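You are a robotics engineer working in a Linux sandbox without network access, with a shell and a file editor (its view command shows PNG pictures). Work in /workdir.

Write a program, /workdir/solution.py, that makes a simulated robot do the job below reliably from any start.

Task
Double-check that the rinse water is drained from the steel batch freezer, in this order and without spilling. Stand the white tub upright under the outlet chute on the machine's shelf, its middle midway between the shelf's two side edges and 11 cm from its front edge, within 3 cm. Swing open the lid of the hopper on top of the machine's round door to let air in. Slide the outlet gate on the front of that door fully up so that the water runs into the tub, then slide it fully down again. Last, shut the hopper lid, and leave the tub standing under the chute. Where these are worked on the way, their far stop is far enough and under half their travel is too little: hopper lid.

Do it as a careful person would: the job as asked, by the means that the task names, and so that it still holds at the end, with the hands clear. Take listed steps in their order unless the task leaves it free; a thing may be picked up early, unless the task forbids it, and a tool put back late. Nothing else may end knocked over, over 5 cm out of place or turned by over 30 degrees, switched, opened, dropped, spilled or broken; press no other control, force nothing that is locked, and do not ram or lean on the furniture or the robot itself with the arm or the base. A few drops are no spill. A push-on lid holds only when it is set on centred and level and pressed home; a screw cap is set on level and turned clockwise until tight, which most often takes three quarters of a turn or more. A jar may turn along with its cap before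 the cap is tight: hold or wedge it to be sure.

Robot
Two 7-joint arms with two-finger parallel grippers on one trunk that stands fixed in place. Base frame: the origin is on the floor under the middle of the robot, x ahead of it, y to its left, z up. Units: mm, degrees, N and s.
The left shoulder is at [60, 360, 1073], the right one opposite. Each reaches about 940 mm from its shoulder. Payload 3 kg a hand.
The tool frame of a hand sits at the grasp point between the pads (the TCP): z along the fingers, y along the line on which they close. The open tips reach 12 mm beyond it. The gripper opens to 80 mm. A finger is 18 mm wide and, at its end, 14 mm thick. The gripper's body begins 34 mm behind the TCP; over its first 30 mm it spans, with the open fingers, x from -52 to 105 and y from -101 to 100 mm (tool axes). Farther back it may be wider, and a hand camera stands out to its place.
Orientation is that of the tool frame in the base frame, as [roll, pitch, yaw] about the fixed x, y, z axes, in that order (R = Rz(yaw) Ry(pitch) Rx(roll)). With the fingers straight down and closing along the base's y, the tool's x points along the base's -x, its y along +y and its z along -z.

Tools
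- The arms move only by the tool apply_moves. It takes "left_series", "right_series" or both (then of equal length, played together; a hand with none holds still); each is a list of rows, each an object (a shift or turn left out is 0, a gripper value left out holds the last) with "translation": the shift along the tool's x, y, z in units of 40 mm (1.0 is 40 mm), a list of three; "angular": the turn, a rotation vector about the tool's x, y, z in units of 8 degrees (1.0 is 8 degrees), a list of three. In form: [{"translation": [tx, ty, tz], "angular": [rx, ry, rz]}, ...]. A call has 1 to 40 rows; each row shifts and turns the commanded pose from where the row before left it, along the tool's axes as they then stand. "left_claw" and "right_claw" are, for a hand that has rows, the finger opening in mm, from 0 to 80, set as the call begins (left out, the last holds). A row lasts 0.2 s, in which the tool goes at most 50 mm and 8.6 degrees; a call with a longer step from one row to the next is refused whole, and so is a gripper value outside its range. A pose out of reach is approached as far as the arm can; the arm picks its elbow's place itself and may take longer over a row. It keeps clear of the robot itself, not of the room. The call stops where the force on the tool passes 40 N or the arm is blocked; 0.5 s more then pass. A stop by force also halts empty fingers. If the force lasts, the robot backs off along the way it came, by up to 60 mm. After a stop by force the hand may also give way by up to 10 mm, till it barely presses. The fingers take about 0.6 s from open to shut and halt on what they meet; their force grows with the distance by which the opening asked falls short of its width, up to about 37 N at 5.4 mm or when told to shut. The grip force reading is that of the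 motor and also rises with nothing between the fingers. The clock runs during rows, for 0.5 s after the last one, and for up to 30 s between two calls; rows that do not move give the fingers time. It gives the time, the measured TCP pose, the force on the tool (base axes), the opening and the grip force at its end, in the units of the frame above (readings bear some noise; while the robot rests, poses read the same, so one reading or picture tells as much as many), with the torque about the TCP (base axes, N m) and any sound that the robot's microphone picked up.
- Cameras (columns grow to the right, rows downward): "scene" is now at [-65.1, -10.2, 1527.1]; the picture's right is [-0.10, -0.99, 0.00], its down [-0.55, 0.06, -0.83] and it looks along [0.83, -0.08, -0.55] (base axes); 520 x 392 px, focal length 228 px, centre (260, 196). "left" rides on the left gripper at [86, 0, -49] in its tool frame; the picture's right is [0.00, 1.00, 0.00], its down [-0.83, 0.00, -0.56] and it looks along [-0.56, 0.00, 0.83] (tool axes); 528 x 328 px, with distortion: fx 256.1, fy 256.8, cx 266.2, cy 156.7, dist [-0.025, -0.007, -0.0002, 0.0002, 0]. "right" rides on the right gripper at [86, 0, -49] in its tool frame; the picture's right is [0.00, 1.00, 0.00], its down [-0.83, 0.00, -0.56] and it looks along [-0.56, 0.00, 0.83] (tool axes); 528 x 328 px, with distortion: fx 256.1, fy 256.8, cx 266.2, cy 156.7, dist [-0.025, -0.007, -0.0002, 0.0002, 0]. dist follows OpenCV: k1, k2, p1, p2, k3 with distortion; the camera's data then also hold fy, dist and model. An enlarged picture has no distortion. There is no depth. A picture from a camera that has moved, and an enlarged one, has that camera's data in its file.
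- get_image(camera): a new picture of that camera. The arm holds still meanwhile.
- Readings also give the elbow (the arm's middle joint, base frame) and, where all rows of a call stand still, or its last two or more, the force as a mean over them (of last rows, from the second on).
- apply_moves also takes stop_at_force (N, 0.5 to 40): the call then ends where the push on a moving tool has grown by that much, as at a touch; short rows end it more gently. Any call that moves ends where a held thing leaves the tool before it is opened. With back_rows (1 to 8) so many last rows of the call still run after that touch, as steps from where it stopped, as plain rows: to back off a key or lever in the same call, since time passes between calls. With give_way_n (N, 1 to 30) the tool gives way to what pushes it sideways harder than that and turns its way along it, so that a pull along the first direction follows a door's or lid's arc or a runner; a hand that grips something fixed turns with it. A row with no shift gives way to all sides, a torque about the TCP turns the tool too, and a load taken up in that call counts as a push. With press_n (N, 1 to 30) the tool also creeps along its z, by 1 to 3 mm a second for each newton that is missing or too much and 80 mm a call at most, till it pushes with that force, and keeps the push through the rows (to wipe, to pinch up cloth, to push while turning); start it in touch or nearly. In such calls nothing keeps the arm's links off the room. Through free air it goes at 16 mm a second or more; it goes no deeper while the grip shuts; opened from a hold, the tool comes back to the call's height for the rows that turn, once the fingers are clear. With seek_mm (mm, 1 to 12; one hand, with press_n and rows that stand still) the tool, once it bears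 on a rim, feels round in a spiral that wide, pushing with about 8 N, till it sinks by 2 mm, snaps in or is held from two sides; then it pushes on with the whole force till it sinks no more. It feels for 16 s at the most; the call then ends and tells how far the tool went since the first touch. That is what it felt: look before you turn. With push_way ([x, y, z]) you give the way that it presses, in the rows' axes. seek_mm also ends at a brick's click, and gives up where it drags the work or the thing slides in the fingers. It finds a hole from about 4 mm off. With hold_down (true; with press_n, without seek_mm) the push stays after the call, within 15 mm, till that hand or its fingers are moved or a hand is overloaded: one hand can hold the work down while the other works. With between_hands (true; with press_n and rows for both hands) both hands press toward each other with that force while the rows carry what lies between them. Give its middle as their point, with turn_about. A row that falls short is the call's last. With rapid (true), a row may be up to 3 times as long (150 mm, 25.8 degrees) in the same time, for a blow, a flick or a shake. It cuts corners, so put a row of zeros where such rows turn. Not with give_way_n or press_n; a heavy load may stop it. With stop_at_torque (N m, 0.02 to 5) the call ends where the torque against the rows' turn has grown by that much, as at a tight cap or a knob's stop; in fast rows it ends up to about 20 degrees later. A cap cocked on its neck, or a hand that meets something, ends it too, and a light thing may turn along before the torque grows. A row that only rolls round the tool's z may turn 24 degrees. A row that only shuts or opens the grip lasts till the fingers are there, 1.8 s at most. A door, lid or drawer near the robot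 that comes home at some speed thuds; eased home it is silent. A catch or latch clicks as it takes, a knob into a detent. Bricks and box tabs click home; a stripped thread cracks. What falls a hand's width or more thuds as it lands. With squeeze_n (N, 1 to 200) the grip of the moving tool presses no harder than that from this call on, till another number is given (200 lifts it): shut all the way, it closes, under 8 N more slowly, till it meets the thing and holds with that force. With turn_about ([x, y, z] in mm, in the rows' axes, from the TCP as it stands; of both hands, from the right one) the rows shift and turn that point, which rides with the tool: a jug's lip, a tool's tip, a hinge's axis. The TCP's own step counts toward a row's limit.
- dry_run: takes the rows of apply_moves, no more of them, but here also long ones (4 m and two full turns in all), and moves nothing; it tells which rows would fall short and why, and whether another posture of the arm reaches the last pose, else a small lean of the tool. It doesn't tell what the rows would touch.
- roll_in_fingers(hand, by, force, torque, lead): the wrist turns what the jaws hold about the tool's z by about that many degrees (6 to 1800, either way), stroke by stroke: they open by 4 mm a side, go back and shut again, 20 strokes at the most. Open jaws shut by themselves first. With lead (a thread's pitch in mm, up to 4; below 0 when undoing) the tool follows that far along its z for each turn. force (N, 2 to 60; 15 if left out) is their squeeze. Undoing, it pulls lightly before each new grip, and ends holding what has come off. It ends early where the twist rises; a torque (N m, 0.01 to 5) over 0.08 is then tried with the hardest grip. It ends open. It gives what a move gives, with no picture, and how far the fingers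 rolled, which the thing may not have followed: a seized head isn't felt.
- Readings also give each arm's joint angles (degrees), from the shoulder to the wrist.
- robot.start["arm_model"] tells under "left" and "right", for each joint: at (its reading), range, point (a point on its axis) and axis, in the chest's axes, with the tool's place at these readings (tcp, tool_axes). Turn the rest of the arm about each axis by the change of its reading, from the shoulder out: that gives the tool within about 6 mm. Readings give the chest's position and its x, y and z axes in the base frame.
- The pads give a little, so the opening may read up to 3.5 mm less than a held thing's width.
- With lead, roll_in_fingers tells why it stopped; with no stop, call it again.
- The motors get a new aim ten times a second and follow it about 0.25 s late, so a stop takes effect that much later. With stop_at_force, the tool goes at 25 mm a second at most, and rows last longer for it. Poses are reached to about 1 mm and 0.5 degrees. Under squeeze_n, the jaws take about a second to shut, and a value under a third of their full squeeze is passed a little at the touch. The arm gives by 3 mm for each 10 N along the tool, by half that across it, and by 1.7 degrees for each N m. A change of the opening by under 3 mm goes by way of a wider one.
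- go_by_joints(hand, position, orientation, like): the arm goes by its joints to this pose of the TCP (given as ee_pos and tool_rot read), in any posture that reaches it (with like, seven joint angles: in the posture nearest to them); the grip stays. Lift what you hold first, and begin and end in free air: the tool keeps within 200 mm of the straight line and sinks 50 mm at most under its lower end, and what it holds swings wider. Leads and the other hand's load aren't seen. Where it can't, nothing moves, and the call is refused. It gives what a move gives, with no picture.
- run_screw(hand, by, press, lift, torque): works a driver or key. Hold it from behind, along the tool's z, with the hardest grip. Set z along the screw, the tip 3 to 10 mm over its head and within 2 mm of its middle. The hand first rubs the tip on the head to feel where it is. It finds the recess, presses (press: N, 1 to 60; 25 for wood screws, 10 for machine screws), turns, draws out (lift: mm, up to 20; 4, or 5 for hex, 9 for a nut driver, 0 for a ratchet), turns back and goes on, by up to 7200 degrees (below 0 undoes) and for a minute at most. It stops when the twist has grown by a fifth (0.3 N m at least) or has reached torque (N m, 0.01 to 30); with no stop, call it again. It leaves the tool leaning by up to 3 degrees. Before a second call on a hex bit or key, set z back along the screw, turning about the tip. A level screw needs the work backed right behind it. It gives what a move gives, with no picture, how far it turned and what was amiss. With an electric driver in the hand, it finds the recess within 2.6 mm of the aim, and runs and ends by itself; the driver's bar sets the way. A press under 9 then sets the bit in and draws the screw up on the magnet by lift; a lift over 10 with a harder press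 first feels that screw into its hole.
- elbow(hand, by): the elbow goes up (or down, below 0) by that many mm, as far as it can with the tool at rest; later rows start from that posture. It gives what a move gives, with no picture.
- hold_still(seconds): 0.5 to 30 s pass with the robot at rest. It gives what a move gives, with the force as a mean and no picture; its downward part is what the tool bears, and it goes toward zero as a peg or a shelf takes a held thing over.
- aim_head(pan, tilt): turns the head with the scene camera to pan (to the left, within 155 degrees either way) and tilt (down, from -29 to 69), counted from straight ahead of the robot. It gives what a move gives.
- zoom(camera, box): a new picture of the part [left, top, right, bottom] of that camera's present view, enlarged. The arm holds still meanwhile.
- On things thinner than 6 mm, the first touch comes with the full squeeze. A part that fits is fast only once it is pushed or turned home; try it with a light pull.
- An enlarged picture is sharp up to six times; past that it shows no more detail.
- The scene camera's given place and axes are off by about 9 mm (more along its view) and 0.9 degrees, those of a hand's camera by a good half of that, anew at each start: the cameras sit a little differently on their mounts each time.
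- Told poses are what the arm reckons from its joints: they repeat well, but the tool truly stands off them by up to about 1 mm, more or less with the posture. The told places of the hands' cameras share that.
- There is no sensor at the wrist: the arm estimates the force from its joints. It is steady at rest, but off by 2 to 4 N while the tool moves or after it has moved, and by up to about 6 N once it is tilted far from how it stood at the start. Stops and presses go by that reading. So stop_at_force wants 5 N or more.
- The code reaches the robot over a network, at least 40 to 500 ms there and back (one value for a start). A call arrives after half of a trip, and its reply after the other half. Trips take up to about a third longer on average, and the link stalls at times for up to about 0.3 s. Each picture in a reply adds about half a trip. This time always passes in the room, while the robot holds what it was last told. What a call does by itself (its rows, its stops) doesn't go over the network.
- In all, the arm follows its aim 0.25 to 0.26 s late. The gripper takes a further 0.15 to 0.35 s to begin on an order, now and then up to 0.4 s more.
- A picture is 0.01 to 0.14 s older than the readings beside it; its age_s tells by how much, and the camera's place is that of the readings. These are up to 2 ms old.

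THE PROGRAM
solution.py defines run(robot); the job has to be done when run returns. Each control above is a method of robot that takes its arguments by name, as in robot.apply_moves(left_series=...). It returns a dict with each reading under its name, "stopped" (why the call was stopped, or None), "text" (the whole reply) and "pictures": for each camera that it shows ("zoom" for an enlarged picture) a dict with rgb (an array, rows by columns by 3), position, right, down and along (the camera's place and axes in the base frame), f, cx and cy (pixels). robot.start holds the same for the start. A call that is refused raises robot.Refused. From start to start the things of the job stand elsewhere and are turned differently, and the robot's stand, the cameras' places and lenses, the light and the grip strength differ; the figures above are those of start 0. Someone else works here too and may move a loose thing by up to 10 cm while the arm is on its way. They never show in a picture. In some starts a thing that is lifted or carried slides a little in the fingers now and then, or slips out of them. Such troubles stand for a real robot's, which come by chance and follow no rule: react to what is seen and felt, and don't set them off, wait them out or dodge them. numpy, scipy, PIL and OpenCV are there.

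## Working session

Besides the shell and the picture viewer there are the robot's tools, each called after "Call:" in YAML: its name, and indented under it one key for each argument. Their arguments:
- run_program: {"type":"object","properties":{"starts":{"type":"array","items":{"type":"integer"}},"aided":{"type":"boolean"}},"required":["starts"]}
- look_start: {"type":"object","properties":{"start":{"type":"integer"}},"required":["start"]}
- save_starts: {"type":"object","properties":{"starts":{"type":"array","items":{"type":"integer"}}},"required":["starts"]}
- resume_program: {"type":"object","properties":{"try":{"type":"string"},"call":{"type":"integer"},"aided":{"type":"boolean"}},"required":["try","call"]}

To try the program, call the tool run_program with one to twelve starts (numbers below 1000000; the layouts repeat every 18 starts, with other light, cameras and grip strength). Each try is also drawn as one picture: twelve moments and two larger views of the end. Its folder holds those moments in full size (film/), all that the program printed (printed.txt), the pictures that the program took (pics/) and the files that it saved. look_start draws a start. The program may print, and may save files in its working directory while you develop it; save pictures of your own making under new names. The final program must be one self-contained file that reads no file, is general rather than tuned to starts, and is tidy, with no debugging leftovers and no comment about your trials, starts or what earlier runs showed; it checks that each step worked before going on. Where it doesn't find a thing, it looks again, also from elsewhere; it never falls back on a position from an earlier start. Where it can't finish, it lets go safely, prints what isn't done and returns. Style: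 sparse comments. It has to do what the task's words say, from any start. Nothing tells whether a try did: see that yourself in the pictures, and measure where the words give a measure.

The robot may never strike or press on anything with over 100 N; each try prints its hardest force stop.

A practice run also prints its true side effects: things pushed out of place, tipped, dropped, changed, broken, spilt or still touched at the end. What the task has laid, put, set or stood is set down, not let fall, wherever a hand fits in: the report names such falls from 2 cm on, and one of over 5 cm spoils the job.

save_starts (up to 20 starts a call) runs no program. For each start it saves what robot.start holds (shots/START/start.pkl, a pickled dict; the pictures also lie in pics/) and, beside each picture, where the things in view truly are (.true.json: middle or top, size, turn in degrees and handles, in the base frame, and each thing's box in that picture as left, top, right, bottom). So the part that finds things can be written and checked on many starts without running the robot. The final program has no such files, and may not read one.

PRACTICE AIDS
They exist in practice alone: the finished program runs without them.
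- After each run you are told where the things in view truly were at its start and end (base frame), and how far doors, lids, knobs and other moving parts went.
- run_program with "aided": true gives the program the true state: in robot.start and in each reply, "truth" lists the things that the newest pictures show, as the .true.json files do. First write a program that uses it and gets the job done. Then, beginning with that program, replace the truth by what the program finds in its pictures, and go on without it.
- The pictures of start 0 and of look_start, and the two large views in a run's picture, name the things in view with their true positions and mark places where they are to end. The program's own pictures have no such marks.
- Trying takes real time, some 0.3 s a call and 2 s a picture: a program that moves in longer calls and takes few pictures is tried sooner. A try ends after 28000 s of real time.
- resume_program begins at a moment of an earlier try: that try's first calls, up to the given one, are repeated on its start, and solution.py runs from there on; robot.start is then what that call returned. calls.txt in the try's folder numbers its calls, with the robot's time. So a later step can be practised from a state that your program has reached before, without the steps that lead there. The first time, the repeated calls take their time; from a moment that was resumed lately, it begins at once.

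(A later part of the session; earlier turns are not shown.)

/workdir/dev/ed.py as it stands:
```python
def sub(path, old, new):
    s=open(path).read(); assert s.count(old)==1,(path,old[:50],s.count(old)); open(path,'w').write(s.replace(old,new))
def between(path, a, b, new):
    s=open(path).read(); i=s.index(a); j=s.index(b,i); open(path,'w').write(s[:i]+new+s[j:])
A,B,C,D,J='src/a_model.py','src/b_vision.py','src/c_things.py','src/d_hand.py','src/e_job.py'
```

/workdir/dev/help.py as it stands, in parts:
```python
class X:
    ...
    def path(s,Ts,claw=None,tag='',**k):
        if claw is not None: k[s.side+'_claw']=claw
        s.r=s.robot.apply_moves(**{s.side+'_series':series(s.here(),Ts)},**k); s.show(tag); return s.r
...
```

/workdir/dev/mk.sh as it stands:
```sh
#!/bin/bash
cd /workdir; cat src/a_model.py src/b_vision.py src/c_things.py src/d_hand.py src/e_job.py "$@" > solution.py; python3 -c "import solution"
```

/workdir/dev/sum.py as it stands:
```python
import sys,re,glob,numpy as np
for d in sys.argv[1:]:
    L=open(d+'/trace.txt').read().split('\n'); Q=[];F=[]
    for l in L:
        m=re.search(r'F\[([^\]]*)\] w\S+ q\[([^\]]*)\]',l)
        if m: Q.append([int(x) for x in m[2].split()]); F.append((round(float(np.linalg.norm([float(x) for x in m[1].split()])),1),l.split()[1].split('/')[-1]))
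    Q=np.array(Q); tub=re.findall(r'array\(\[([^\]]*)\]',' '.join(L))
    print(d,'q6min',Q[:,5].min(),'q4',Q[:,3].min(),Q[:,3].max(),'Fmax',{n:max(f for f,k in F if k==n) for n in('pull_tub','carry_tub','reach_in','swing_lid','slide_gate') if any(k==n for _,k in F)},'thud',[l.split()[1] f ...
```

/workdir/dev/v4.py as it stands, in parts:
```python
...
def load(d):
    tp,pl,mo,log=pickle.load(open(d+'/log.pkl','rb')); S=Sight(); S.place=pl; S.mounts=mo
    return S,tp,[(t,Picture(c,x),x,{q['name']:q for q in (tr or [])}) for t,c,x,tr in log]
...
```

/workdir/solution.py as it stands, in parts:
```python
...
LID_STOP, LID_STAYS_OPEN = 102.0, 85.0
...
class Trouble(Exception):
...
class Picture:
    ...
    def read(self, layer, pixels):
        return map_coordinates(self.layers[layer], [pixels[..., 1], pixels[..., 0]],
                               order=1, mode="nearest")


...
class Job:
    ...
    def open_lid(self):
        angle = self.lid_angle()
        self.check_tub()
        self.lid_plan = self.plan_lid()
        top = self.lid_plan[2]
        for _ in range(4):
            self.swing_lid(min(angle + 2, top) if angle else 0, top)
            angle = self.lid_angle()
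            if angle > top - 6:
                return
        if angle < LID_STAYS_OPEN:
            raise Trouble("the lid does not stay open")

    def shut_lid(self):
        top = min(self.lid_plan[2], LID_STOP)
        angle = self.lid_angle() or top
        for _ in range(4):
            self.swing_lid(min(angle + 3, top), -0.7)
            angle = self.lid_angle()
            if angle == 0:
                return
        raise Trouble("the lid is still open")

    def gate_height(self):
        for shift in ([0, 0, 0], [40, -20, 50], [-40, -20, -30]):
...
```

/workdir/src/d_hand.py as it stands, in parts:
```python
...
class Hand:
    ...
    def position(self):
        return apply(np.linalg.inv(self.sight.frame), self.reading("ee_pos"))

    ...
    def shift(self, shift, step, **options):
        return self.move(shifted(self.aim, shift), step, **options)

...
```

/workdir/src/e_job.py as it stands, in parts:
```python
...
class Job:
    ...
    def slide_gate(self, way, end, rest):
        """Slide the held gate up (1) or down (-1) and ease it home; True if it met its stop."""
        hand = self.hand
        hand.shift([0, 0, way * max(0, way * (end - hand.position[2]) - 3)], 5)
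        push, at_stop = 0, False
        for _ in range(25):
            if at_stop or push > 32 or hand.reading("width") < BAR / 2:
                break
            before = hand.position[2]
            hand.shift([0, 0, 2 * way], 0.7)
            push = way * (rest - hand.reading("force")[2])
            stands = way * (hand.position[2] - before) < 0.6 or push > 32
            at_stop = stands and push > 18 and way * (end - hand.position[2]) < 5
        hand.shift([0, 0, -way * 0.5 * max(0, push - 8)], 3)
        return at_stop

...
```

```bash
cd /workdir; python3 dev/sum.py runs/022_start*; grep work_gate runs/022_start19/trace.txt | grep -v hold_still | sed "s/q\[[^]]*\]//; s/drain.work_gate//; s/\[(array.*//" | cut -c1-170; for s in 17 15 21; do echo; grep place_tub runs/022_start$s/trace.txt | grep -v hold_still | sed "s/\[(.hopper[^]]*\]//; s/place_tub.//; s/array//; s/q\[[^]]*\]//" | cut -c1-170; done
```

```text
runs/022_start15 q6min -10 q4 58 158 Fmax {'pull_tub': 2.4, 'carry_tub': 4.7, 'reach_in': 2.5, 'swing_lid': 8.1, 'slide_gate': 26.8} thud ['drain/work_gate/slide_gate'] grips 1 looks 3 water 7 tilt ['0', '0'] tub  -0.7, -38.7, 108. 
runs/022_start17 q6min 2 q4 71 165 Fmax {'pull_tub': 2.5, 'reach_in': 2.3, 'swing_lid': 9.9, 'slide_gate': 23.0} thud [] grips 0 looks 3 water 3 tilt ['0'] tub   0. , -47.9, 108. 
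runs/022_start19 q6min -9 q4 54 157 Fmax {'pull_tub': 1.8, 'carry_tub': 3.6, 'reach_in': 2.6, 'swing_lid': 8.3, 'slide_gate': 21.3} thud [] grips 1 looks 3 water 3 tilt ['0', '0'] tub  -1.4, -45.1, 108. 
runs/022_start21 q6min -7 q4 32 146 Fmax {'pull_tub': 2.2, 'carry_tub': 3.6, 'reach_in': 2.0, 'swing_lid': 12.3, 'slide_gate': 21.1} thud ['drain/work_gate/slide_gate'] grips 1 looks 3 water 3 tilt ['0'] tub   3.5, -41.6, 108. 
runs/022_start26 q6min -3 q4 66 160 Fmax {'pull_tub': 1.3, 'carry_tub': 3.9, 'reach_in': 2.1, 'swing_lid': 10.5, 'slide_gate': 24.2} thud [] grips 1 looks 3 water 3 tilt ['0'] tub  -0.7, -45.8, 108. 
runs/022_start32 q6min -10 q4 62 148 Fmax {'pull_tub': 2.5, 'carry_tub': 1.7, 'reach_in': 2.8, 'swing_lid': 5.5, 'slide_gate': 22.1} thud [] grips 1 looks 3 water 3 tilt ['0'] tub  -0.7, -51.5, 108. 
119.2  r [   1.8 -132.6  760.1] F[ 2.6 -2.5  0.5] w30.2    [('hopper', 102.0), ('outlet', -0.0), ('barrel', 0.0)] 
120.4  r [ 61.  -57.5 725.6] F[ 3.5 -2.5 -0.4] w30.2    [('hopper', 102.0), ('outlet', -0.0), ('barrel', 0.0)] 
123.6  r [ 61.3  -3.7 700.5] F[ 4.  -3.4  0.5] w30.2    [('hopper', 102.0), ('outlet', -0.0), ('barrel', 0.0)] 
125.5 /set_claw r [ 59.8  -3.5 700.2] F[ 0.4 -2.4  1.2] w9.0    [('hopper', 102.0), ('outlet', -0.0), ('barrel', 0.0)] 
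   pic15 /tub_offset/zoom scene [('hopper', 102.0), ('outlet', -0.0), ('barrel', 0.0)] 
128.7 /slide_gate r [ 60.1  -3.5 759.3] F[  1.7  -2.4 -12.7] w9.0    [('hopper', 102.0), ('outlet', 59.1), ('barrel', 0.2)] 
129.8 /slide_gate r [ 60.2  -3.8 761.7] F[  1.   -3.1 -13.8] w9.0    [('hopper', 102.0), ('outlet', 61.4), ('barrel', 0.2)] 
131.0 /slide_gate r [ 60.4  -3.8 762.3] F[  0.4  -4.2 -17.7] w9.0    [('hopper', 102.0), ('outlet', 62.0), ('barrel', 0.2)] 
131.9 /slide_gate r [ 60.5  -3.9 762.3] F[ 0.5 -1.9 -5.5] w9.0    [('hopper', 102.0), ('outlet', 62.0), ('barrel', 0.2)] 
   pic16 /wait_for_water/zoom scene [('hopper', 102.0), ('outlet', 62.0), ('barrel', 0.3)] 
   pic17 /wait_for_water/zoom scene [('hopper', 102.0), ('outlet', 62.0), ('barrel', 0.3)] 
   pic18 /wait_for_water/zoom scene [('hopper', 102.0), ('outlet', 62.0), ('barrel', 0.4)] 
153.0 /slide_gate r [ 60.7  -4.6 706. ] F[-0.1 -4.   5.6] w9.2    [('hopper', 102.0), ('outlet', 5.4), ('barrel', 0.4)] 
154.1 /slide_gate r [ 60.7  -4.5 703.7] F[-0.4 -4.   5.7] w9.2    [('hopper', 102.0), ('outlet', 3.0), ('barrel', 0.4)] 
155.3 /slide_gate r [ 61.   -4.5 701.7] F[-1.4 -6.6  4.9] w9.0    [('hopper', 102.0), ('outlet', 1.1), ('barrel', 0.4)] 
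156.5 /slide_gate r [ 61.   -4.5 700.3] F[-0.8 -5.9  6. ] w9.0    [('hopper', 102.0), ('outlet', -0.0), ('barrel', 0.4)] 
157.6 /slide_gate r [ 60.9  -4.4 700.2] F[-0.5 -5.  14.3] w9.2    [('hopper', 102.0), ('outlet', -0.0), ('barrel', 0.4)] 
158.8 /slide_gate r [ 61.   -4.4 700.1] F[-1.  -7.5 19.9] w9.2    [('hopper', 102.0), ('outlet', -0.0), ('barrel', 0.4)] 
159.8 /slide_gate r [ 61.   -4.4 700.1] F[ 1.5 -2.5  3.4] w9.0    [('hopper', 102.0), ('outlet', -0.0), ('barrel', 0.4)] 
162.8 /set_claw r [ 61.4  -5.  701. ] F[ 2.  -2.1  0. ] w29.8    [('hopper', 102.0), ('outlet', 1.6), ('barrel', 0.6)] 
164.1  r [ 61.  -57.3 720. ] F[ 3.8 -1.7 -1.3] w29.8    [('hopper', 102.0), ('outlet', 1.6), ('barrel', 0.6)] 

25.7 r [ -59.3 -202.6  600.1] F[-0.3 -1.8  0.1] w79.9     [(([-49.5,  48.2, 108. ]), 0)]
27.8 locate_tub r [ -59.  -172.9  335.8] F[ 0.1 -1.5  0.3] w79.9     [(([-49.5,  48.2, 108. ]), 0)]
   pic5 locate_tub/look right  [(([-49.5,  48.2, 108. ]), 0)]
30.4 pull_tub/reach_in r [-48.  -53.1 244. ] F[ 0.4 -2.2  0.6] w0.0     [(([  0.7,  33.4, 108. ]), 0)]
   pic6 pull_tub/reach_in/look right  [(([  0.7,  33.4, 108. ]), 0)]
32.5 pull_tub/lift_out r [-47.6 -59.6 258.4] F[ 0.1 -1.3 -0.9] w0.0     [(([  0.7,  33.4, 108. ]), 0)]
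33.9 locate_tub r [ -60.5 -172.2  335.5] F[ 0.  -1.3 -1.4] w79.9     [(([  0.7,  33.4, 108. ]), 0)]
   pic7 locate_tub/look right  [(([  0.7,  33.4, 108. ]), 0)]
37.1 pull_tub/reach_in r [  1.  -70.1 244.3] F[ 0.1 -2.1 -0.5] w0.0     [(([  0.7,  33.4, 108. ]), 0)]
   pic8 pull_tub/reach_in/look right  [(([  0.7,  33.4, 108. ]), 0)]
40.7 pull_tub/reach_in r [  0.7 -51.  203.3] F[ 0.6 -2.1  0.1] w0.0     [(([  0.7,  33.4, 108. ]), 0)]
47.2 pull_tub r [   0.8 -139.3  208. ] F[ 0.8 -0.7 -0.6] w0.0     [(([  0. , -47.9, 108. ]), 0)]
48.4 pull_tub r [   0.6 -131.6  207.4] F[ 1.1 -2.1 -0.8] w0.0     [(([  0. , -47.9, 108. ]), 0)]
50.2 pull_tub/lift_out r [   0.1 -143.2  258.8] F[-0.1 -0.9 -1.9] w0.0     [(([  0. , -47.9, 108. ]), 0)]
51.4 locate_tub r [ -59.3 -172.9  335.5] F[-0.2 -1.3 -1.6] w79.9     [(([  0. , -47.9, 108. ]), 0)]
   pic9 locate_tub/look right  [(([  0. , -47.9, 108. ]), 0)]
54.8 r [ -59.7 -202.5  601.2] F[ 1.1 -2.3 -0.4] w79.9     [(([  0. , -47.9, 108. ]), 0)]

26.2 r [ -59.8 -199.3  601.9] F[-1.1  1.6  0. ] w80.0     [(([-77.1,  71.6, 108. ]), 0)]
28.2 locate_tub r [ -60.9 -168.9  336.7] F[0.4 1.4 0.7] w80.0     [(([-77.1,  71.6, 108. ]), 0)]
   pic5 locate_tub/look right  [(([-77.1,  71.6, 108. ]), 0)]
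31.2 pull_tub/reach_in r [-77.4 -24.9 245.6] F[-0.4  0.6  0.3] w0.0     [(([-77.1,  71.6, 108. ]), 0)]
   pic6 pull_tub/reach_in/look right  [(([-77.1,  71.6, 108. ]), 0)]
35.1 pull_tub/reach_in r [-77.6  -5.2 205.4] F[-1.3  1.  -1.9] w0.0     [(([-77.1,  71.6, 108. ]), 0)]
43.7 pull_tub r [ -77.9 -124.1  208.7] F[-0.5  2.2  0.7] w0.0     [(([-77.8, -33.8, 108. ]), 0)]
45.1 pull_tub r [ -77.6 -135.9  208.6] F[-1.2  1.5  0.2] w0.0     [(([-80.6, -46.5, 108. ]), 0)]
46.3 pull_tub r [ -77.9 -127.5  208.4] F[-0.8  0.5 -1.3] w0.0     [(([-80.6, -46.5, 108. ]), 0)]
48.1 pull_tub/lift_out r [ -78.1 -139.9  260.1] F[ 0.9  0.8 -1.8] w0.0     [(([-80.6, -46.5, 108. ]), 0)]
49.4 locate_tub r [ -61.3 -168.8  336.5] F[0.4 3.5 0.4] w79.9     [(([-80.6, -46.5, 108. ]), 0)]
   pic7 locate_tub/look right  [(([-80.6, -46.5, 108. ]), 0)]
52.3 carry_tub/reach_in r [-191.6  -61.4  246.7] F[ 0.6 -1.8  0.1] w79.9     [(([-80.6, -46.5, 108. ]), 0)]
   pic8 carry_tub/reach_in/look right  [(([-80.6, -46.5, 108. ]), 0)]
56.1 carry_tub/reach_in r [-187.7  -45.7  204.9] F[-0.6  0.3  0.8] w79.9     [(([-80.6, -46.5, 108. ]), 0)]
58.7 carry_tub/set_claw r [-187.8  -45.2  204.7] F[-0.7  1.  -0.6] w2.9     [(([-81.3, -35.9, 110. ]), 2)]
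60.0 carry_tub r [-188.2  -45.4  216.7] F[-0.3  2.1 -3.9] w2.9     [(([-82. , -36.6, 122. ]), 2)]
64.0 carry_tub r [-108.2  -48.1  217.6] F[ 0.6  1.7 -3.3] w2.9     [(([ -2.1, -38.7, 123. ]), 2)]
65.6 carry_tub r [-108.4  -49.   205. ] F[ 1.7  1.  -4.3] w2.9     [(([ -2.1, -40.1, 111. ]), 2)]
67.8 carry_tub/set_claw r [-107.8  -48.5  205.1] F[ 0.6  2.  -1. ] w79.7     [(([ -0.7, -38.7, 108. ]), 0)]
69.6 carry_tub/lift_out r [-112.1  -69.8  257.2] F[0.4 1.5 0.9] w79.7     [(([ -0.7, -38.7, 108. ]), 0)]
71.1 locate_tub r [ -61.4 -169.   336.7] F[-0.1  1.3  0.2] w79.7     [(([ -0.7, -38.7, 108. ]), 0)]
   pic9 locate_tub/look right  [(([ -0.7, -38.7, 108. ]), 0)]
74.5 r [ -60.8 -200.7  601.1] F[-0.7  1.6 -1. ] w79.7     [(([ -0.7, -38.7, 108. ]), 0)]

29.2 r [ -57.7 -200.8  600.3] F[-1.2  1.1  1.3] w80.1     [(([-64.3,  46.1, 108. ]), 0)]
31.3 locate_tub r [ -57.9 -170.6  335.5] F[ 0.4 -1.3 -0.9] w80.1     [(([-64.3,  46.1, 108. ]), 0)]
   pic5 locate_tub/look right  [(([-64.3,  46.1, 108. ]), 0)]
34.6 pull_tub/reach_in r [-63.3 -52.5 244.1] F[-0.4 -1.   0.4] w0.0     [(([-64.3,  46.1, 108. ]), 0)]
   pic6 pull_tub/reach_in/look right  [(([-64.3,  46.1, 108. ]), 0)]
39.0 pull_tub/reach_in r [-63.6 -33.7 203.4] F[ 0.5 -1.9 -0.1] w0.0     [(([-64.3,  46.1, 108. ]), 0)]
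46.8 pull_tub r [ -63.6 -137.3  207.5] F[ 0.4 -0.4 -0.6] w0.0     [(([-65.8, -47.2, 108. ]), 0)]
48.1 pull_tub r [ -63.  -129.6  207.4] F[-0.3 -2.1 -0.7] w0.0     [(([-65.8, -47.2, 108. ]), 0)]
50.1 pull_tub/lift_out r [ -63.9 -141.4  258.6] F[0.4 0.4 0.2] w0.0     [(([-65.8, -47.2, 108. ]), 0)]
51.5 locate_tub r [ -57.1 -171.2  334.8] F[-0.1 -1.2 -1.5] w80.1     [(([-65.8, -47.2, 108. ]), 0)]
   pic7 locate_tub/look right  [(([-65.8, -47.2, 108. ]), 0)]
55.1 carry_tub/reach_in r [-175.   -63.7  244.9] F[-0.1 -0.2  0.6] w80.1     [(([-65.8, -47.2, 108. ]), 0)]
   pic8 carry_tub/reach_in/look right  [(([-65.8, -47.2, 108. ]), 0)]
59.5 carry_tub/reach_in r [-170.6  -47.5  202.4] F[1.3 0.4 0.3] w80.1     [(([-65.8, -47.2, 108. ]), 0)]
62.0 carry_tub/set_claw r [-171.   -47.4  202.2] F[ 0.1 -0.7  0.2] w3.3     [(([-65.1, -39.4, 110. ]), 2)]
63.4 carry_tub r [-171.3  -48.1  214.7] F[ 1.3 -0.1 -3.4] w3.3     [(([-65.8, -40.1, 122. ]), 2)]
66.9 carry_tub r [-105.1  -49.8  215.1] F[ 0.  -0.1 -1.2] w3.3     [(([  0.7, -41.6, 123. ]), 2)]
68.7 carry_tub r [-104.4  -50.5  203.6] F[ 0.3  0.8 -1. ] w3.3     [(([  1.4, -42.3, 112. ]), 2)]
71.0 carry_tub/set_claw r [-104.6  -50.7  203.8] F[-1.2  0.1 -0.4] w80.1     [(([  3.5, -41.6, 108. ]), 0)]
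73.0 carry_tub/lift_out r [-109.8  -70.9  255.1] F[ 0.8  0.3 -1.1] w80.1     [(([  3.5, -41.6, 108. ]), 0)]
74.5 locate_tub r [ -58.4 -170.7  334.9] F[-0.7  1.8  0.3] w80.1     [(([  3.5, -41.6, 108. ]), 0)]
   pic9 locate_tub/look right  [(([  3.5, -41.6, 108. ]), 0)]
78.4 r [ -57.8 -200.7  600.2] F[ 0.6  0.1 -1. ] w80.1     [(([  3.5, -41.6, 108. ]), 0)]
```

```bash
cd /workdir; for s in 15 21; do grep -B3 -A2 thud runs/022_start$s/trace.txt | sed "s/q\[[^]]*\]//; s/drain.work_gate//; s/\[(array.*//" | cut -c1-170; echo; done; python3 - <<'E'
import pickle,numpy as np,cv2,sys
sys.path.insert(0,'.')
tp,place,mounts,log=pickle.load(open('runs/022_start15/log.pkl','rb'))
I=[np.asarray(p['rgb'])[...,::-1] for t,c,p,_ in log if 'water' in t]
print(len(I),I[0].shape)
I=[cv2.resize(i,(260,260)) for i in I]+[np.zeros((260,260,3),np.uint8)]
T=[cv2.resize(np.asarray(p['rgb'])[...,::-1],(260,260)) for t,c,p,_ in log if 'tub_offset' in t]
cv2.imwrite('dev/a.png',np.vstack([np.hstack(I[:4]),np.hstack(I[4:8]),np.hstack(T[:4])]))
E
```

```text
   pic21 /wait_for_water/zoom scene [('hopper', 102.0), ('outlet', 61.4), ('barrel', 0.4)] 
167.8 /wait_for_water hold_still 
   pic22 /wait_for_water/zoom scene [('hopper', 102.0), ('outlet', 61.2), ('barrel', 0.4)] 
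171.1 /slide_gate r [ 60.8  -2.8 704.5] F[0.5 0.1 5.6] w9.4   ['thud'] [('hopper', 102.0), ('outlet', -0.0), ('barrel', 0.4)] 
172.3 /slide_gate r [ 60.8  -2.8 704.4] F[ 0.6  0.1 13.3] w9.4    [('hopper', 102.0), ('outlet', -0.0), ('barrel', 0.4)] 
173.5 /slide_gate r [ 60.5  -2.9 704.2] F[-0.2  0.2 16.1] w9.4    [('hopper', 102.0), ('outlet', -0.0), ('barrel', 0.4)] 

174.9 /slide_gate r [ 61.   -2.1 706.9] F[-1.   1.1  6.5] w8.8    [('hopper', 102.0), ('outlet', 6.5), ('barrel', 0.4)] 
176.2 /slide_gate r [ 60.7  -2.5 704.6] F[-1.3  2.1  6.5] w8.8    [('hopper', 102.0), ('outlet', 4.3), ('barrel', 0.4)] 
177.6 /slide_gate r [ 61.1  -2.4 702.6] F[-0.9  2.5  7.2] w8.8    [('hopper', 102.0), ('outlet', 2.2), ('barrel', 0.4)] 
179.0 /slide_gate r [ 61.   -2.5 700.7] F[-1.   1.6  6.8] w8.8   ['thud'] [('hopper', 102.0), ('outlet', 0.3), ('barrel', 0.4)] 
180.4 /slide_gate r [ 61.   -2.5 700.4] F[ 0.4  3.  10.6] w8.8    [('hopper', 102.0), ('outlet', -0.0), ('barrel', 0.4)] 
181.7 /slide_gate r [ 61.1  -2.4 700.3] F[-0.   2.7 12.7] w8.8    [('hopper', 102.0), ('outlet', -0.0), ('barrel', 0.4)] 

7 (392, 520, 3)
```

View /workdir/dev/a.png

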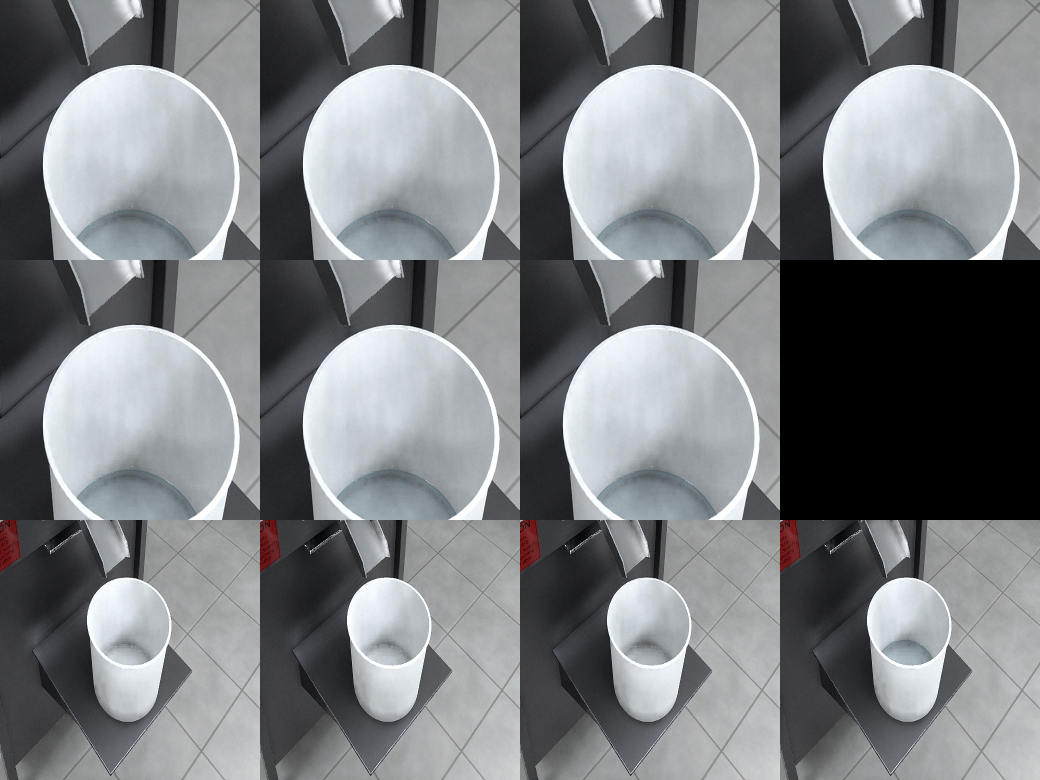

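```bash
cd /workdir; python3 - <<'E'
import sys; sys.path.insert(0,'dev')
from ed import *
sub(J,"way * (end - hand.position[2]) - 3)], 5)","way * (end - hand.position[2]) - 6)], 5)")
sub(J,"-way * 0.5 * max(0, push - 8)","-way * 0.3 * max(0, push - 10)")
E
cat > dev/sab1.py <<'E'

_sg, _sl, _gh, _la = Job.slide_gate, Job.swing_lid, Job.gate_height, Job.lid_angle
_n = {'g': 0, 'l': 0}
def _truth(self, name):
    return [t['now'] for t in self.hand.reply.get('truth', []) if t['name'] == name]
def slide_gate(self, way, end, rest):
    _n['g'] += 1
    if _n['g'] == 1: self.hand.shift([0, 0, 27], 5); return False
    if _n['g'] in (2, 4): return False
    return _sg(self, way, end, rest)
def swing_lid(self, start, end):
    _n['l'] += 1
    return _sl(self, start, {1: 45, 2: 91, 4: 93}.get(_n['l'], end))
def gate_height(self):
    h = _gh(self); print('gate', h, _truth(self, 'outlet gate')); return h
def lid_angle(self):
    h = _la(self); print('lid', h, _truth(self, 'hopper lid')); return h
Job.slide_gate, Job.swing_lid, Job.gate_height, Job.lid_angle = slide_gate, swing_lid, gate_height, lid_angle
E
dev/mk.sh dev/sab1.py dev/wrap.py
```

```text
(no output)
```

Call:
run_program:
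  starts: [20,28,29]
  aided: true

```text
start 20: the program ran to its end; ended at 372 s after 185 calls; force stops 0; side effects: none; picture: runs/023_start20/film.png
truly, at the start (base frame, mm): short white ice cream tub middle [606.0, 66.0, 638.0], turned 5.0 degrees; hopper lid middle [641.0, 50.0, 1340.0], turned to -0.0 degrees (shut 0.0, open 102.0); outlet gate middle [635.0, 43.0, 1074.0], slid to -0.0 (shut 0.0, open 62.0); upper left door latch middle [608.0, 189.0, 1229.0], turned to -0.0 degrees (shut 0.0, open 110.0); blue pack of wipes middle [666.0, 324.0, 1439.0], turned -35.0 degrees; model ice cream cone middle [692.0, 197.0, 1450.0], turned -45.0 degrees
truly, at the end (base frame, mm): short white ice cream tub middle [554.0, -39.0, 638.0], turned 13.0 degrees; batch freezer shelf top [589.0, -2.0, 530.0], turned -45.0 degrees; hopper lid middle [641.0, 48.0, 1340.0], turned to -0.0 degrees (shut 0.0, open 102.0); outlet gate middle [634.0, 41.0, 1074.0], slid to -0.0 (shut 0.0, open 62.0); upper left door latch middle [608.0, 189.0, 1229.0], turned to -0.0 degrees (shut 0.0, open 110.0); blue pack of wipes middle [666.0, 324.0, 1439.0], turned -35.0 degrees; model ice cream cone middle [692.0, 197.0, 1450.0], turned -45.0 degrees
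truly, parts that move: hopper lid turns from 0 (shut) to 102 (open) degrees: -0 at the start, -0 to 102 on the way, -0 at the end; outlet gate slides from 0 (shut) to 62 (open) mm: -0 at the start, -0 to 62 on the way, -0 at the end; upper left door latch turns from 0 (shut) to 110 (open) degrees: -0 at the start, -0 to -0 on the way, -0 at the end; barrel door turns from 0 (shut) to 100 (open) degrees: 0 at the start, 0 to 0.8 on the way, 0.8 at the end; cold key slides from 0 (shut) to 2 (open) mm: -0 at the start, -0 to -0 on the way, -0 at the end; faster key slides from 0 (shut) to 2 (open) mm: -0 at the start, -0 to -0 on the way, -0 at the end; green start key slides from 0 (shut) to 2 (open) mm: -0 at the start, -0 to -0 on the way, -0 at the end; temperature key slides from 0 (shut) to 2 (open) mm: -0 at the start, -0 to -0 on the way, -0 at the end
lid 0.0 [-0.0]
lid 0.0 [-0.0]
lid 93.0 [91.6]
lid 100.5 [99.9]
gate 0.0 [-0.0]
gate 24.0 [23.3]
gate 63.0 [62.0]
gate 0.0 [-0.0]
lid 102.0 [102.0]
lid 94.5 [92.9]
lid 88.5 [88.4]
STOP 360.1 shut_lid/swing_lid/swing_lid r [  3.5  10.8 885.5] F[-1.6  2.3  0.8] w23.4 q[ 49  -9 -14 106  23  20 -28] stopped in row 36 (right hand): the held thing left the tool; the commanded pose is now 
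lid 0.0 [-0.0]
Done: the water is drained into the tub; gate and lid are shut.
err [ 2.2 -1.1  0.5] 0.02 1.1

start 28: the program ran to its end; ended at 437 s after 207 calls; force stops 0; side effects: none; picture: runs/023_start28/film.png
truly, at the start (base frame, mm): short white ice cream tub middle [648.0, 48.0, 638.0], turned -163.0 degrees; batch freezer shelf top [660.0, -2.0, 530.0], turned -45.0 degrees; hopper lid middle [712.0, 50.0, 1340.0], turned to -0.0 degrees (shut 0.0, open 102.0); outlet gate middle [705.0, 43.0, 1074.0], slid to -0.0 (shut 0.0, open 62.0); upper left door latch middle [679.0, 189.0, 1229.0], turned to -0.0 degrees (shut 0.0, open 110.0); blue pack of wipes middle [739.0, 322.0, 1439.0], turned -35.0 degrees; model ice cream cone middle [764.0, 194.0, 1450.0], turned -45.0 degrees; lower left door latch middle [679.0, 189.0, 985.0], turned to -0.0 degrees (shut 0.0, open 110.0)
truly, at the end (base frame, mm): short white ice cream tub middle [626.0, -37.0, 638.0], turned -162.0 degrees; batch freezer shelf top [660.0, -2.0, 530.0], turned -45.0 degrees; hopper lid middle [712.0, 50.0, 1340.0], turned to -0.0 degrees (shut 0.0, open 102.0); outlet gate middle [705.0, 43.0, 1074.0], slid to -0.0 (shut 0.0, open 62.0); upper left door latch middle [679.0, 189.0, 1229.0], turned to -0.0 degrees (shut 0.0, open 110.0); blue pack of wipes middle [739.0, 322.0, 1439.0], turned -35.0 degrees; model ice cream cone middle [764.0, 194.0, 1450.0], turned -45.0 degrees; lower left door latch middle [679.0, 189.0, 985.0], turned to -0.0 degrees (shut 0.0, open 110.0)
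truly, parts that move: hopper lid turns from 0 (shut) to 102 (open) degrees: -0 at the start, -0 to 102 on the way, -0 at the end; outlet gate slides from 0 (shut) to 62 (open) mm: -0 at the start, -0 to 62 on the way, -0 at the end; upper left door latch turns from 0 (shut) to 110 (open) degrees: -0 at the start, -0 to -0 on the way, -0 at the end; lower left door latch turns from 0 (shut) to 110 (open) degrees: -0 at the start, -0 to -0 on the way, -0 at the end; barrel door turns from 0 (shut) to 100 (open) degrees: 0 at the start, 0 to 0.3 on the way, -0 at the end; cold key slides from 0 (shut) to 2 (open) mm: -0 at the start, -0 to -0 on the way, -0 at the end; faster key slides from 0 (shut) to 2 (open) mm: -0 at the start, -0 to -0 on the way, -0 at the end; green start key slides from 0 (shut) to 2 (open) mm: -0 at the start, -0 to -0 on the way, -0 at the end
lid 0.0 [-0.0]
lid 0.0 [-0.0]
lid 91.5 [89.9]
lid 102.0 [100.3]
gate 0.0 [-0.0]
gate 22.0 [21.9]
gate 63.0 [62.0]
gate 0.0 [-0.0]
lid 102.0 [102.0]
lid 94.5 [92.9]
lid 0.0 [-0.0]
Done: the water is drained into the tub; gate and lid are shut.
err [-0.9 -1.4 -0.4] -0.15 1.1

start 29: the program ran to its end; ended at 397 s after 194 calls; force stops 0; side effects: none; picture: runs/023_start29/film.png
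truly, at the start (base frame, mm): short white ice cream tub middle [669.0, -48.0, 638.0], turned 115.0 degrees; hopper lid middle [689.0, -68.0, 1340.0], turned to -0.0 degrees (shut 0.0, open 102.0); outlet gate middle [679.0, -68.0, 1074.0], slid to -0.0 (shut 0.0, open 62.0); upper right door latch middle [763.0, -190.0, 1229.0], turned to 0.0 degrees (shut 0.0, open 110.0); upper left door latch middle [763.0, 54.0, 1229.0], turned to -0.0 degrees (shut 0.0, open 110.0); barrel door middle [756.0, -73.0, 1098.0], turned to 0.0 degrees (shut 0.0, open 100.0); lower right door latch middle [763.0, -190.0, 985.0], turned to 0.0 degrees (shut 0.0, open 110.0); blue pack of wipes middle [900.0, 97.0, 1439.0], turned -80.0 degrees
truly, at the end (base frame, mm): short white ice cream tub middle [572.0, -67.0, 638.0], turned 119.0 degrees; batch freezer shelf top [615.0, -68.0, 530.0], turned -90.0 degrees; hopper lid middle [687.0, -69.0, 1340.0], turned to -0.0 degrees (shut 0.0, open 102.0); outlet gate middle [677.0, -69.0, 1074.0], slid to -0.0 (shut 0.0, open 62.0); upper right door latch middle [763.0, -190.0, 1229.0], turned to 0.0 degrees (shut 0.0, open 110.0); upper left door latch middle [763.0, 54.0, 1229.0], turned to -0.0 degrees (shut 0.0, open 110.0); barrel door middle [753.0, -74.0, 1098.0], turned to 0.8 degrees (shut 0.0, open 100.0); lower right door latch middle [763.0, -190.0, 985.0], turned to 0.0 degrees (shut 0.0, open 110.0); blue pack of wipes middle [900.0, 97.0, 1439.0], turned -80.0 degrees
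truly, parts that move: hopper lid turns from 0 (shut) to 102 (open) degrees: -0 at the start, -0 to 101.8 on the way, -0 at the end; outlet gate slides from 0 (shut) to 62 (open) mm: -0 at the start, -0 to 62 on the way, -0 at the end; upper right door latch turns from 0 (shut) to 110 (open) degrees: 0 at the start, 0 to 0 on the way, 0 at the end; upper left door latch turns from 0 (shut) to 110 (open) degrees: -0 at the start, -0 to -0 on the way, -0 at the end; barrel door turns from 0 (shut) to 100 (open) degrees: 0 at the start, 0 to 0.8 on the way, 0.8 at the end; lower right door latch turns from 0 (shut) to 110 (open) degrees: 0 at the start, 0 to 0 on the way, 0 at the end; cold key slides from 0 (shut) to 2 (open) mm: -0 at the start, -0 to -0 on the way, -0 at the end; faster key slides from 0 (shut) to 2 (open) mm: -0 at the start, -0 to -0 on the way, -0 at the end
lid 0.0 [-0.0]
lid 0.0 [-0.0]
lid 93.0 [91.5]
lid 100.5 [99.5]
gate 0.0 [-0.0]
gate 27.0 [26.3]
gate 63.0 [62.0]
gate 0.0 [-0.0]
lid 102.0 [101.8]
lid 94.5 [92.5]
lid 91.5 [89.1]
lid 85.5 [85.7]
STOP 384.2 shut_lid/swing_lid/swing_lid r [ -2.    8.1 879.4] F[ 4. -1.  0.] w23.2 q[-30 -18  52 106 -25  28  44] stopped in row 37 (right hand): the held thing left the tool; the commanded pose is now the
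lid 0.0 [-0.0]
Done: the water is drained into the tub; gate and lid are shut.
err [-0.5 -0.1  0.1] 0.14 1.1
```

```bash
cd /workdir; python3 - <<'E'
import sys; sys.path.insert(0,'dev')
from ed import *
sub(J,"self.swing_lid(min(angle + 2, top) if angle else 0, top)","self.swing_lid(min(angle, top), top)")
between(J,'    def shut_lid(','    def gate_height(','''    def shut_lid(self):
        top = self.lid_plan[2]
        angle = self.lid_angle() or LID_STOP
        for _ in range(4):
            self.swing_lid(min(angle, top), -0.7)
            angle = self.lid_angle()
            if angle == 0:
                return
        raise Trouble("the lid is still open")

''')
import re
for p in (A,B,C,D,J):
    s=open(p).read().strip('\n')
    open(p,'w').write(s+{B:'\n\n',J:'\n'}.get(p,'\n\n\n'))
E
dev/mk.sh; python3 -m pyflakes solution.py 2>&1 | head; awk 'length>105' solution.py; wc solution.py; sed -n '18,62p' solution.py; sed -n '/^# Where the hand/,$p' solution.py | head -190
```

```text
python3.13: No module named pyflakes
  747  3808 34039 solution.py
FREE_AIR = -150.0

FACE, PANEL = 184.8, 181.9
# Labels on the front: colour, y, (left, right, bottom, top), the sides with a clean edge.
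LABELS = [
    ("blue", FACE, (-174.0, 214.5, 787.9, 829.8), "rbt"),
    ("blue", PANEL, (-234.5, -181.7, 739.1, 824.4), "lrbt"),
    ("red", FACE, (-308.2, -177.5, 336.0, 444.7), "lrbt"),
    ("white", PANEL, (-239.6, -176.5, 733.9, 830.7), "lrbt"),
    ("white", FACE, (-284.9, -207.6, 585.0, 640.9), "lrt"),
    ("white", FACE, (-296.0, -197.5, 447.0, 585.0), "lr"),
]

TUB_HEIGHT, TUB_RIM, TUB_TOP, TUB_FOOT = 215.0, 111.0, 107.2, 96.0
OVER_RIM = 45.0
HOOK_FREE, HOOK_BEARING = 80.0, 87.0
CLEAR_OF_CHUTE = -30.0
HINGE = np.array([0.0, 143.0, 810.0])
LID_STOP, LID_STAYS_OPEN = 102.0, 85.0
LID_MIDDLE, LID_HALF = 68.0, 62.0
TAB_RADIUS, TAB_END, TAB_WIDTH = 145.0, 153.0, 32.0
LOOP_MIDDLE = np.array([0.0, -1.0, 700.0])
LOOP_HALF = np.array([60.0, 25.0])
BAR = 9.0
GATE_TRAVEL = 62.0


class Trouble(Exception):
    pass


def turn(axis, degrees):
    return Rotation.from_euler(axis, degrees, degrees=True).as_matrix()


def pose(rotation, position):
    result = np.eye(4)
    result[:3, :3], result[:3, 3] = rotation, position
    return result


def apply(frame, points):
    return np.asarray(points, float) @ frame[:3, :3].T + frame[:3, 3]


# Where the hand's camera looks at the labels from: eye, target, roll.
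SURVEY = [((140, -230, 860), (-40, 183, 700), -45), ((-60, -200, 920), (-80, 183, 700), 0),
          ((-260, -180, 760), (-60, 183, 700), 45), ((-80, -230, 600), (-100, 183, 620), 0)]
BEFORE_LID = facing([0, -150, 880], 30)
BEFORE_GATE = facing([0, -130, 760], 25)
MIDWAY = facing([-60, -200, 600], 60)
BEFORE_TUB = facing([-60, -170, 335], 70)


def tab_pose(angle, yaw):
    """The pose that pinches the side edges of the lid's tab."""
    tab = HINGE + turn("x", -angle) @ [0, -TAB_RADIUS, 0]
    return behind(facing(tab, 35 * max(0, 1 - angle / 100), yaw=yaw), 4)


def hook_pose(centre, radius, pitch):
    """The pose with the shut fingers inside the tub's front rim."""
    return facing([centre[0], centre[1] - radius, TUB_HEIGHT - 12], pitch)


def rim_pose(centre):
    """The pose that pinches the tub's left rim."""
    return facing([centre[0] - TUB_TOP, centre[1], TUB_HEIGHT - 12], 69, lean=-5)


class Job:
    def __init__(self, robot):
        self.robot = robot
        self.sight = Sight()
        self.hands = [Hand(robot, self.sight, side) for side in ("left", "right")]
        self.hand = self.busy = self.scene = self.lid_plan = None
        self.drained = False

    def bring(self, hand):
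        """Have this hand before the machine and the other one out of its way."""
        if self.busy is not hand:
            self.park()
            self.busy = hand
            hand.travel(hand.way_home()[0])
        return hand

    def park(self):
        if self.busy:
            self.busy.travel(*self.busy.way_home())
            self.busy = None

    def let_go(self):
        hand = self.busy
        if hand:
            hand.set_claw(min(80, hand.reading("width") + 20))
            hand.travel(behind(hand.aim, 50), step=5, stop_at_force=15)
            hand.travel(shifted(hand.aim, [0, min(0, FREE_AIR - hand.position[1]), 0]), stop_at_force=15)

    def look_from_head(self, pan, tilt):
        self.robot.aim_head(pan=float(pan), tilt=float(tilt))
        self.robot.hold_still(seconds=0.5)
        return Picture("scene", self.robot.get_image(camera="scene")["pictures"]["scene"])

    def zoom(self, point, half):
        middle = self.sight.project(self.scene, np.array(point, float))[0]
        box = np.r_[np.maximum(middle - half, 0), np.minimum(middle + half, self.scene.size)]
        reply = self.robot.zoom(camera="scene", box=[int(edge) for edge in box])
        return Picture("scene", reply["pictures"]["zoom"])

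    def find_machine(self):
        sight = self.sight
        picture = Picture("scene", self.robot.start["pictures"]["scene"])
        pans = [0, 40, -40]
        while not sight.search(picture):
            if not pans:
                raise Trouble("the machine is not in sight")
            picture = self.look_from_head(pans.pop(), 32)
        x, y, z = apply(sight.frame, [0, 100, 480]) - picture.told[:3, 3]
        self.scene = self.look_from_head(*np.degrees(np.arctan2([y, -z], [x, np.hypot(x, y)])))
        sight.place = sight.search_near(self.scene, sight.place)[1]
        sight.fit([self.scene])

    def measure_machine(self):
        sight = self.sight
        hand = self.hand = self.bring(min(self.hands, key=lambda hand: abs(hand.shoulder[0])))
        pictures = [self.scene]
        for shift in ([0, 0, 0], [40, -30, -40]):
            for eye, target, roll in SURVEY:
                view = hand.looking(np.add(eye, shift), target, roll)
                if hand.reaches([view]):
                    hand.travel(view, claw=80)
                    pictures.append(hand.look())
                    if len(pictures) == 2:
                        sight.place = sight.search_near(pictures[-1], sight.place)[1]
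                        sight.fit(pictures)
            if sight.fit(pictures) and sight.spread < 2:
                return
        raise Trouble("the machine's labels are not seen clearly")

    def locate_tub(self):
        for shift in ([0, 0, 0], [110, 0, 30], [-70, -20, 60]):
            self.hand.travel(shifted(BEFORE_TUB, shift), claw=80)
            centre = self.sight.find_tub(self.hand.look())
            if centre is not None:
                return centre
        raise Trouble("no upright tub is seen on the shelf")

    def reach_in(self, target, claw, centre, sure):
        """Lower the fingers to the rim if a last look shows the tub where it was."""
        hand = self.hand
        hand.travel(behind(target, OVER_RIM), claw=claw)
        there = sure or self.sight.tub_is_at(hand.look(), centre)
        return there and hand.move(target, 5, stop_at_force=7)

    def lift_out(self):
        hand = self.hand
        hand.travel(behind(hand.aim, max(0, TUB_HEIGHT + OVER_RIM - hand.position[2])), step=10)

    def pull_tub(self, centre, sure):
        """Slide the tub out from under the chute, where the hand has no room to grip it."""
        if self.reach_in(hook_pose(centre, HOOK_FREE, 65), 0, centre, sure):
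            # Rising a little on the way keeps the tub from tipping forward.
            end = shifted(hook_pose([centre[0], GOAL[1]], HOOK_BEARING, 77), [0, 0, 4])
            self.hand.move(end, 3, stop_at_force=8)
            self.hand.shift([0, 8, 0], 3)
        self.lift_out()

    def carry_tub(self, centre, sure):
        hand = self.hand
        if self.reach_in(rim_pose(centre), 80, centre, sure):
            if 0.8 < hand.set_claw(0, squeeze_n=200) < 14:
                for stage in (rim_pose(centre), rim_pose(GOAL)):
                    if not hand.move(shifted(stage, [0, 0, 12]), 5, stop_at_force=12):
                        break
                if hand.reading("width") > 0.8:
                    hand.shift([0, 0, rim_pose(GOAL)[2, 3] - hand.aim[2, 3]], 3, stop_at_force=10)
            hand.set_claw(80)
        self.lift_out()

    def place_tub(self, tolerance=12):
        self.bring(self.hand).travel(MIDWAY, claw=80)
        centre, unmoved, attempts = self.locate_tub(), False, 0
        while np.linalg.norm(centre - GOAL) > min(tolerance + attempts, TUB_TOLERANCE):
            if attempts == 12:
                raise Trouble("the tub could not be brought under the chute")
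            attempt = self.pull_tub if centre[1] > CLEAR_OF_CHUTE else self.carry_tub
            attempt(centre, unmoved)
            before, centre = centre, self.locate_tub()
            unmoved = np.linalg.norm(centre - before) < 4
            attempts += 1
        self.hand.travel(MIDWAY)

    def tub_offset(self):
        """How far from its goal the head sees the tub, or None."""
        centre = self.sight.find_tub(self.zoom([*GOAL, 120], 70), GOAL, 120)
        return None if centre is None else np.linalg.norm(centre - GOAL)

    def check_tub(self):
        offset = self.tub_offset()
        if offset is None or offset > TUB_TOLERANCE - 5:
            self.place_tub(TUB_TOLERANCE)

    def lid_angle(self):
        self.bring(self.hand).travel(BEFORE_LID, claw=80)
        return self.sight.lid_angle(self.hand.look())

    def plan_lid(self):
        """The hand and its yaw that get the lid farthest open, and how far."""
        other = next(hand for hand in self.hands if hand is not self.hand)
        for angle in np.arange(LID_STOP + 2, LID_STAYS_OPEN, -4):
            for hand, yaw in ((self.hand, 0), (self.hand, 10), (other, 12)):
                if hand is other:
                    self.park()
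                yaw *= np.sign(hand.shoulder[0])
                way = [hand.way_home()[0], behind(tab_pose(0, yaw), 120)]
                if hand.reaches(way + [tab_pose(part, yaw) for part in np.linspace(0, angle, 9)]):
                    return hand, yaw, angle - 1
        raise Trouble("the lid is out of reach")

    def swing_lid(self, start, end):
        """One attempt to swing the lid by its tab, easing it into its end."""
        hand, yaw, _ = self.lid_plan
        outside = behind(tab_pose(0, yaw), 120)
        self.bring(hand).travel(outside, behind(tab_pose(start, yaw), 60), claw=48)
        if (hand.move(tab_pose(start, yaw), 5, stop_at_force=8)
                and abs(hand.set_claw(0, squeeze_n=10) - TAB_WIDTH) < 6):
            arc = end + (start - end) * np.linspace(1, 0, 81)[1:] ** 2
            hand.follow([tab_pose(angle, yaw) for angle in arc])
        hand.set_claw(48)
        hand.travel(behind(hand.aim, 60), step=15)
        hand.travel(outside)

    def open_lid(self):
        angle = self.lid_angle()
        self.check_tub()
```

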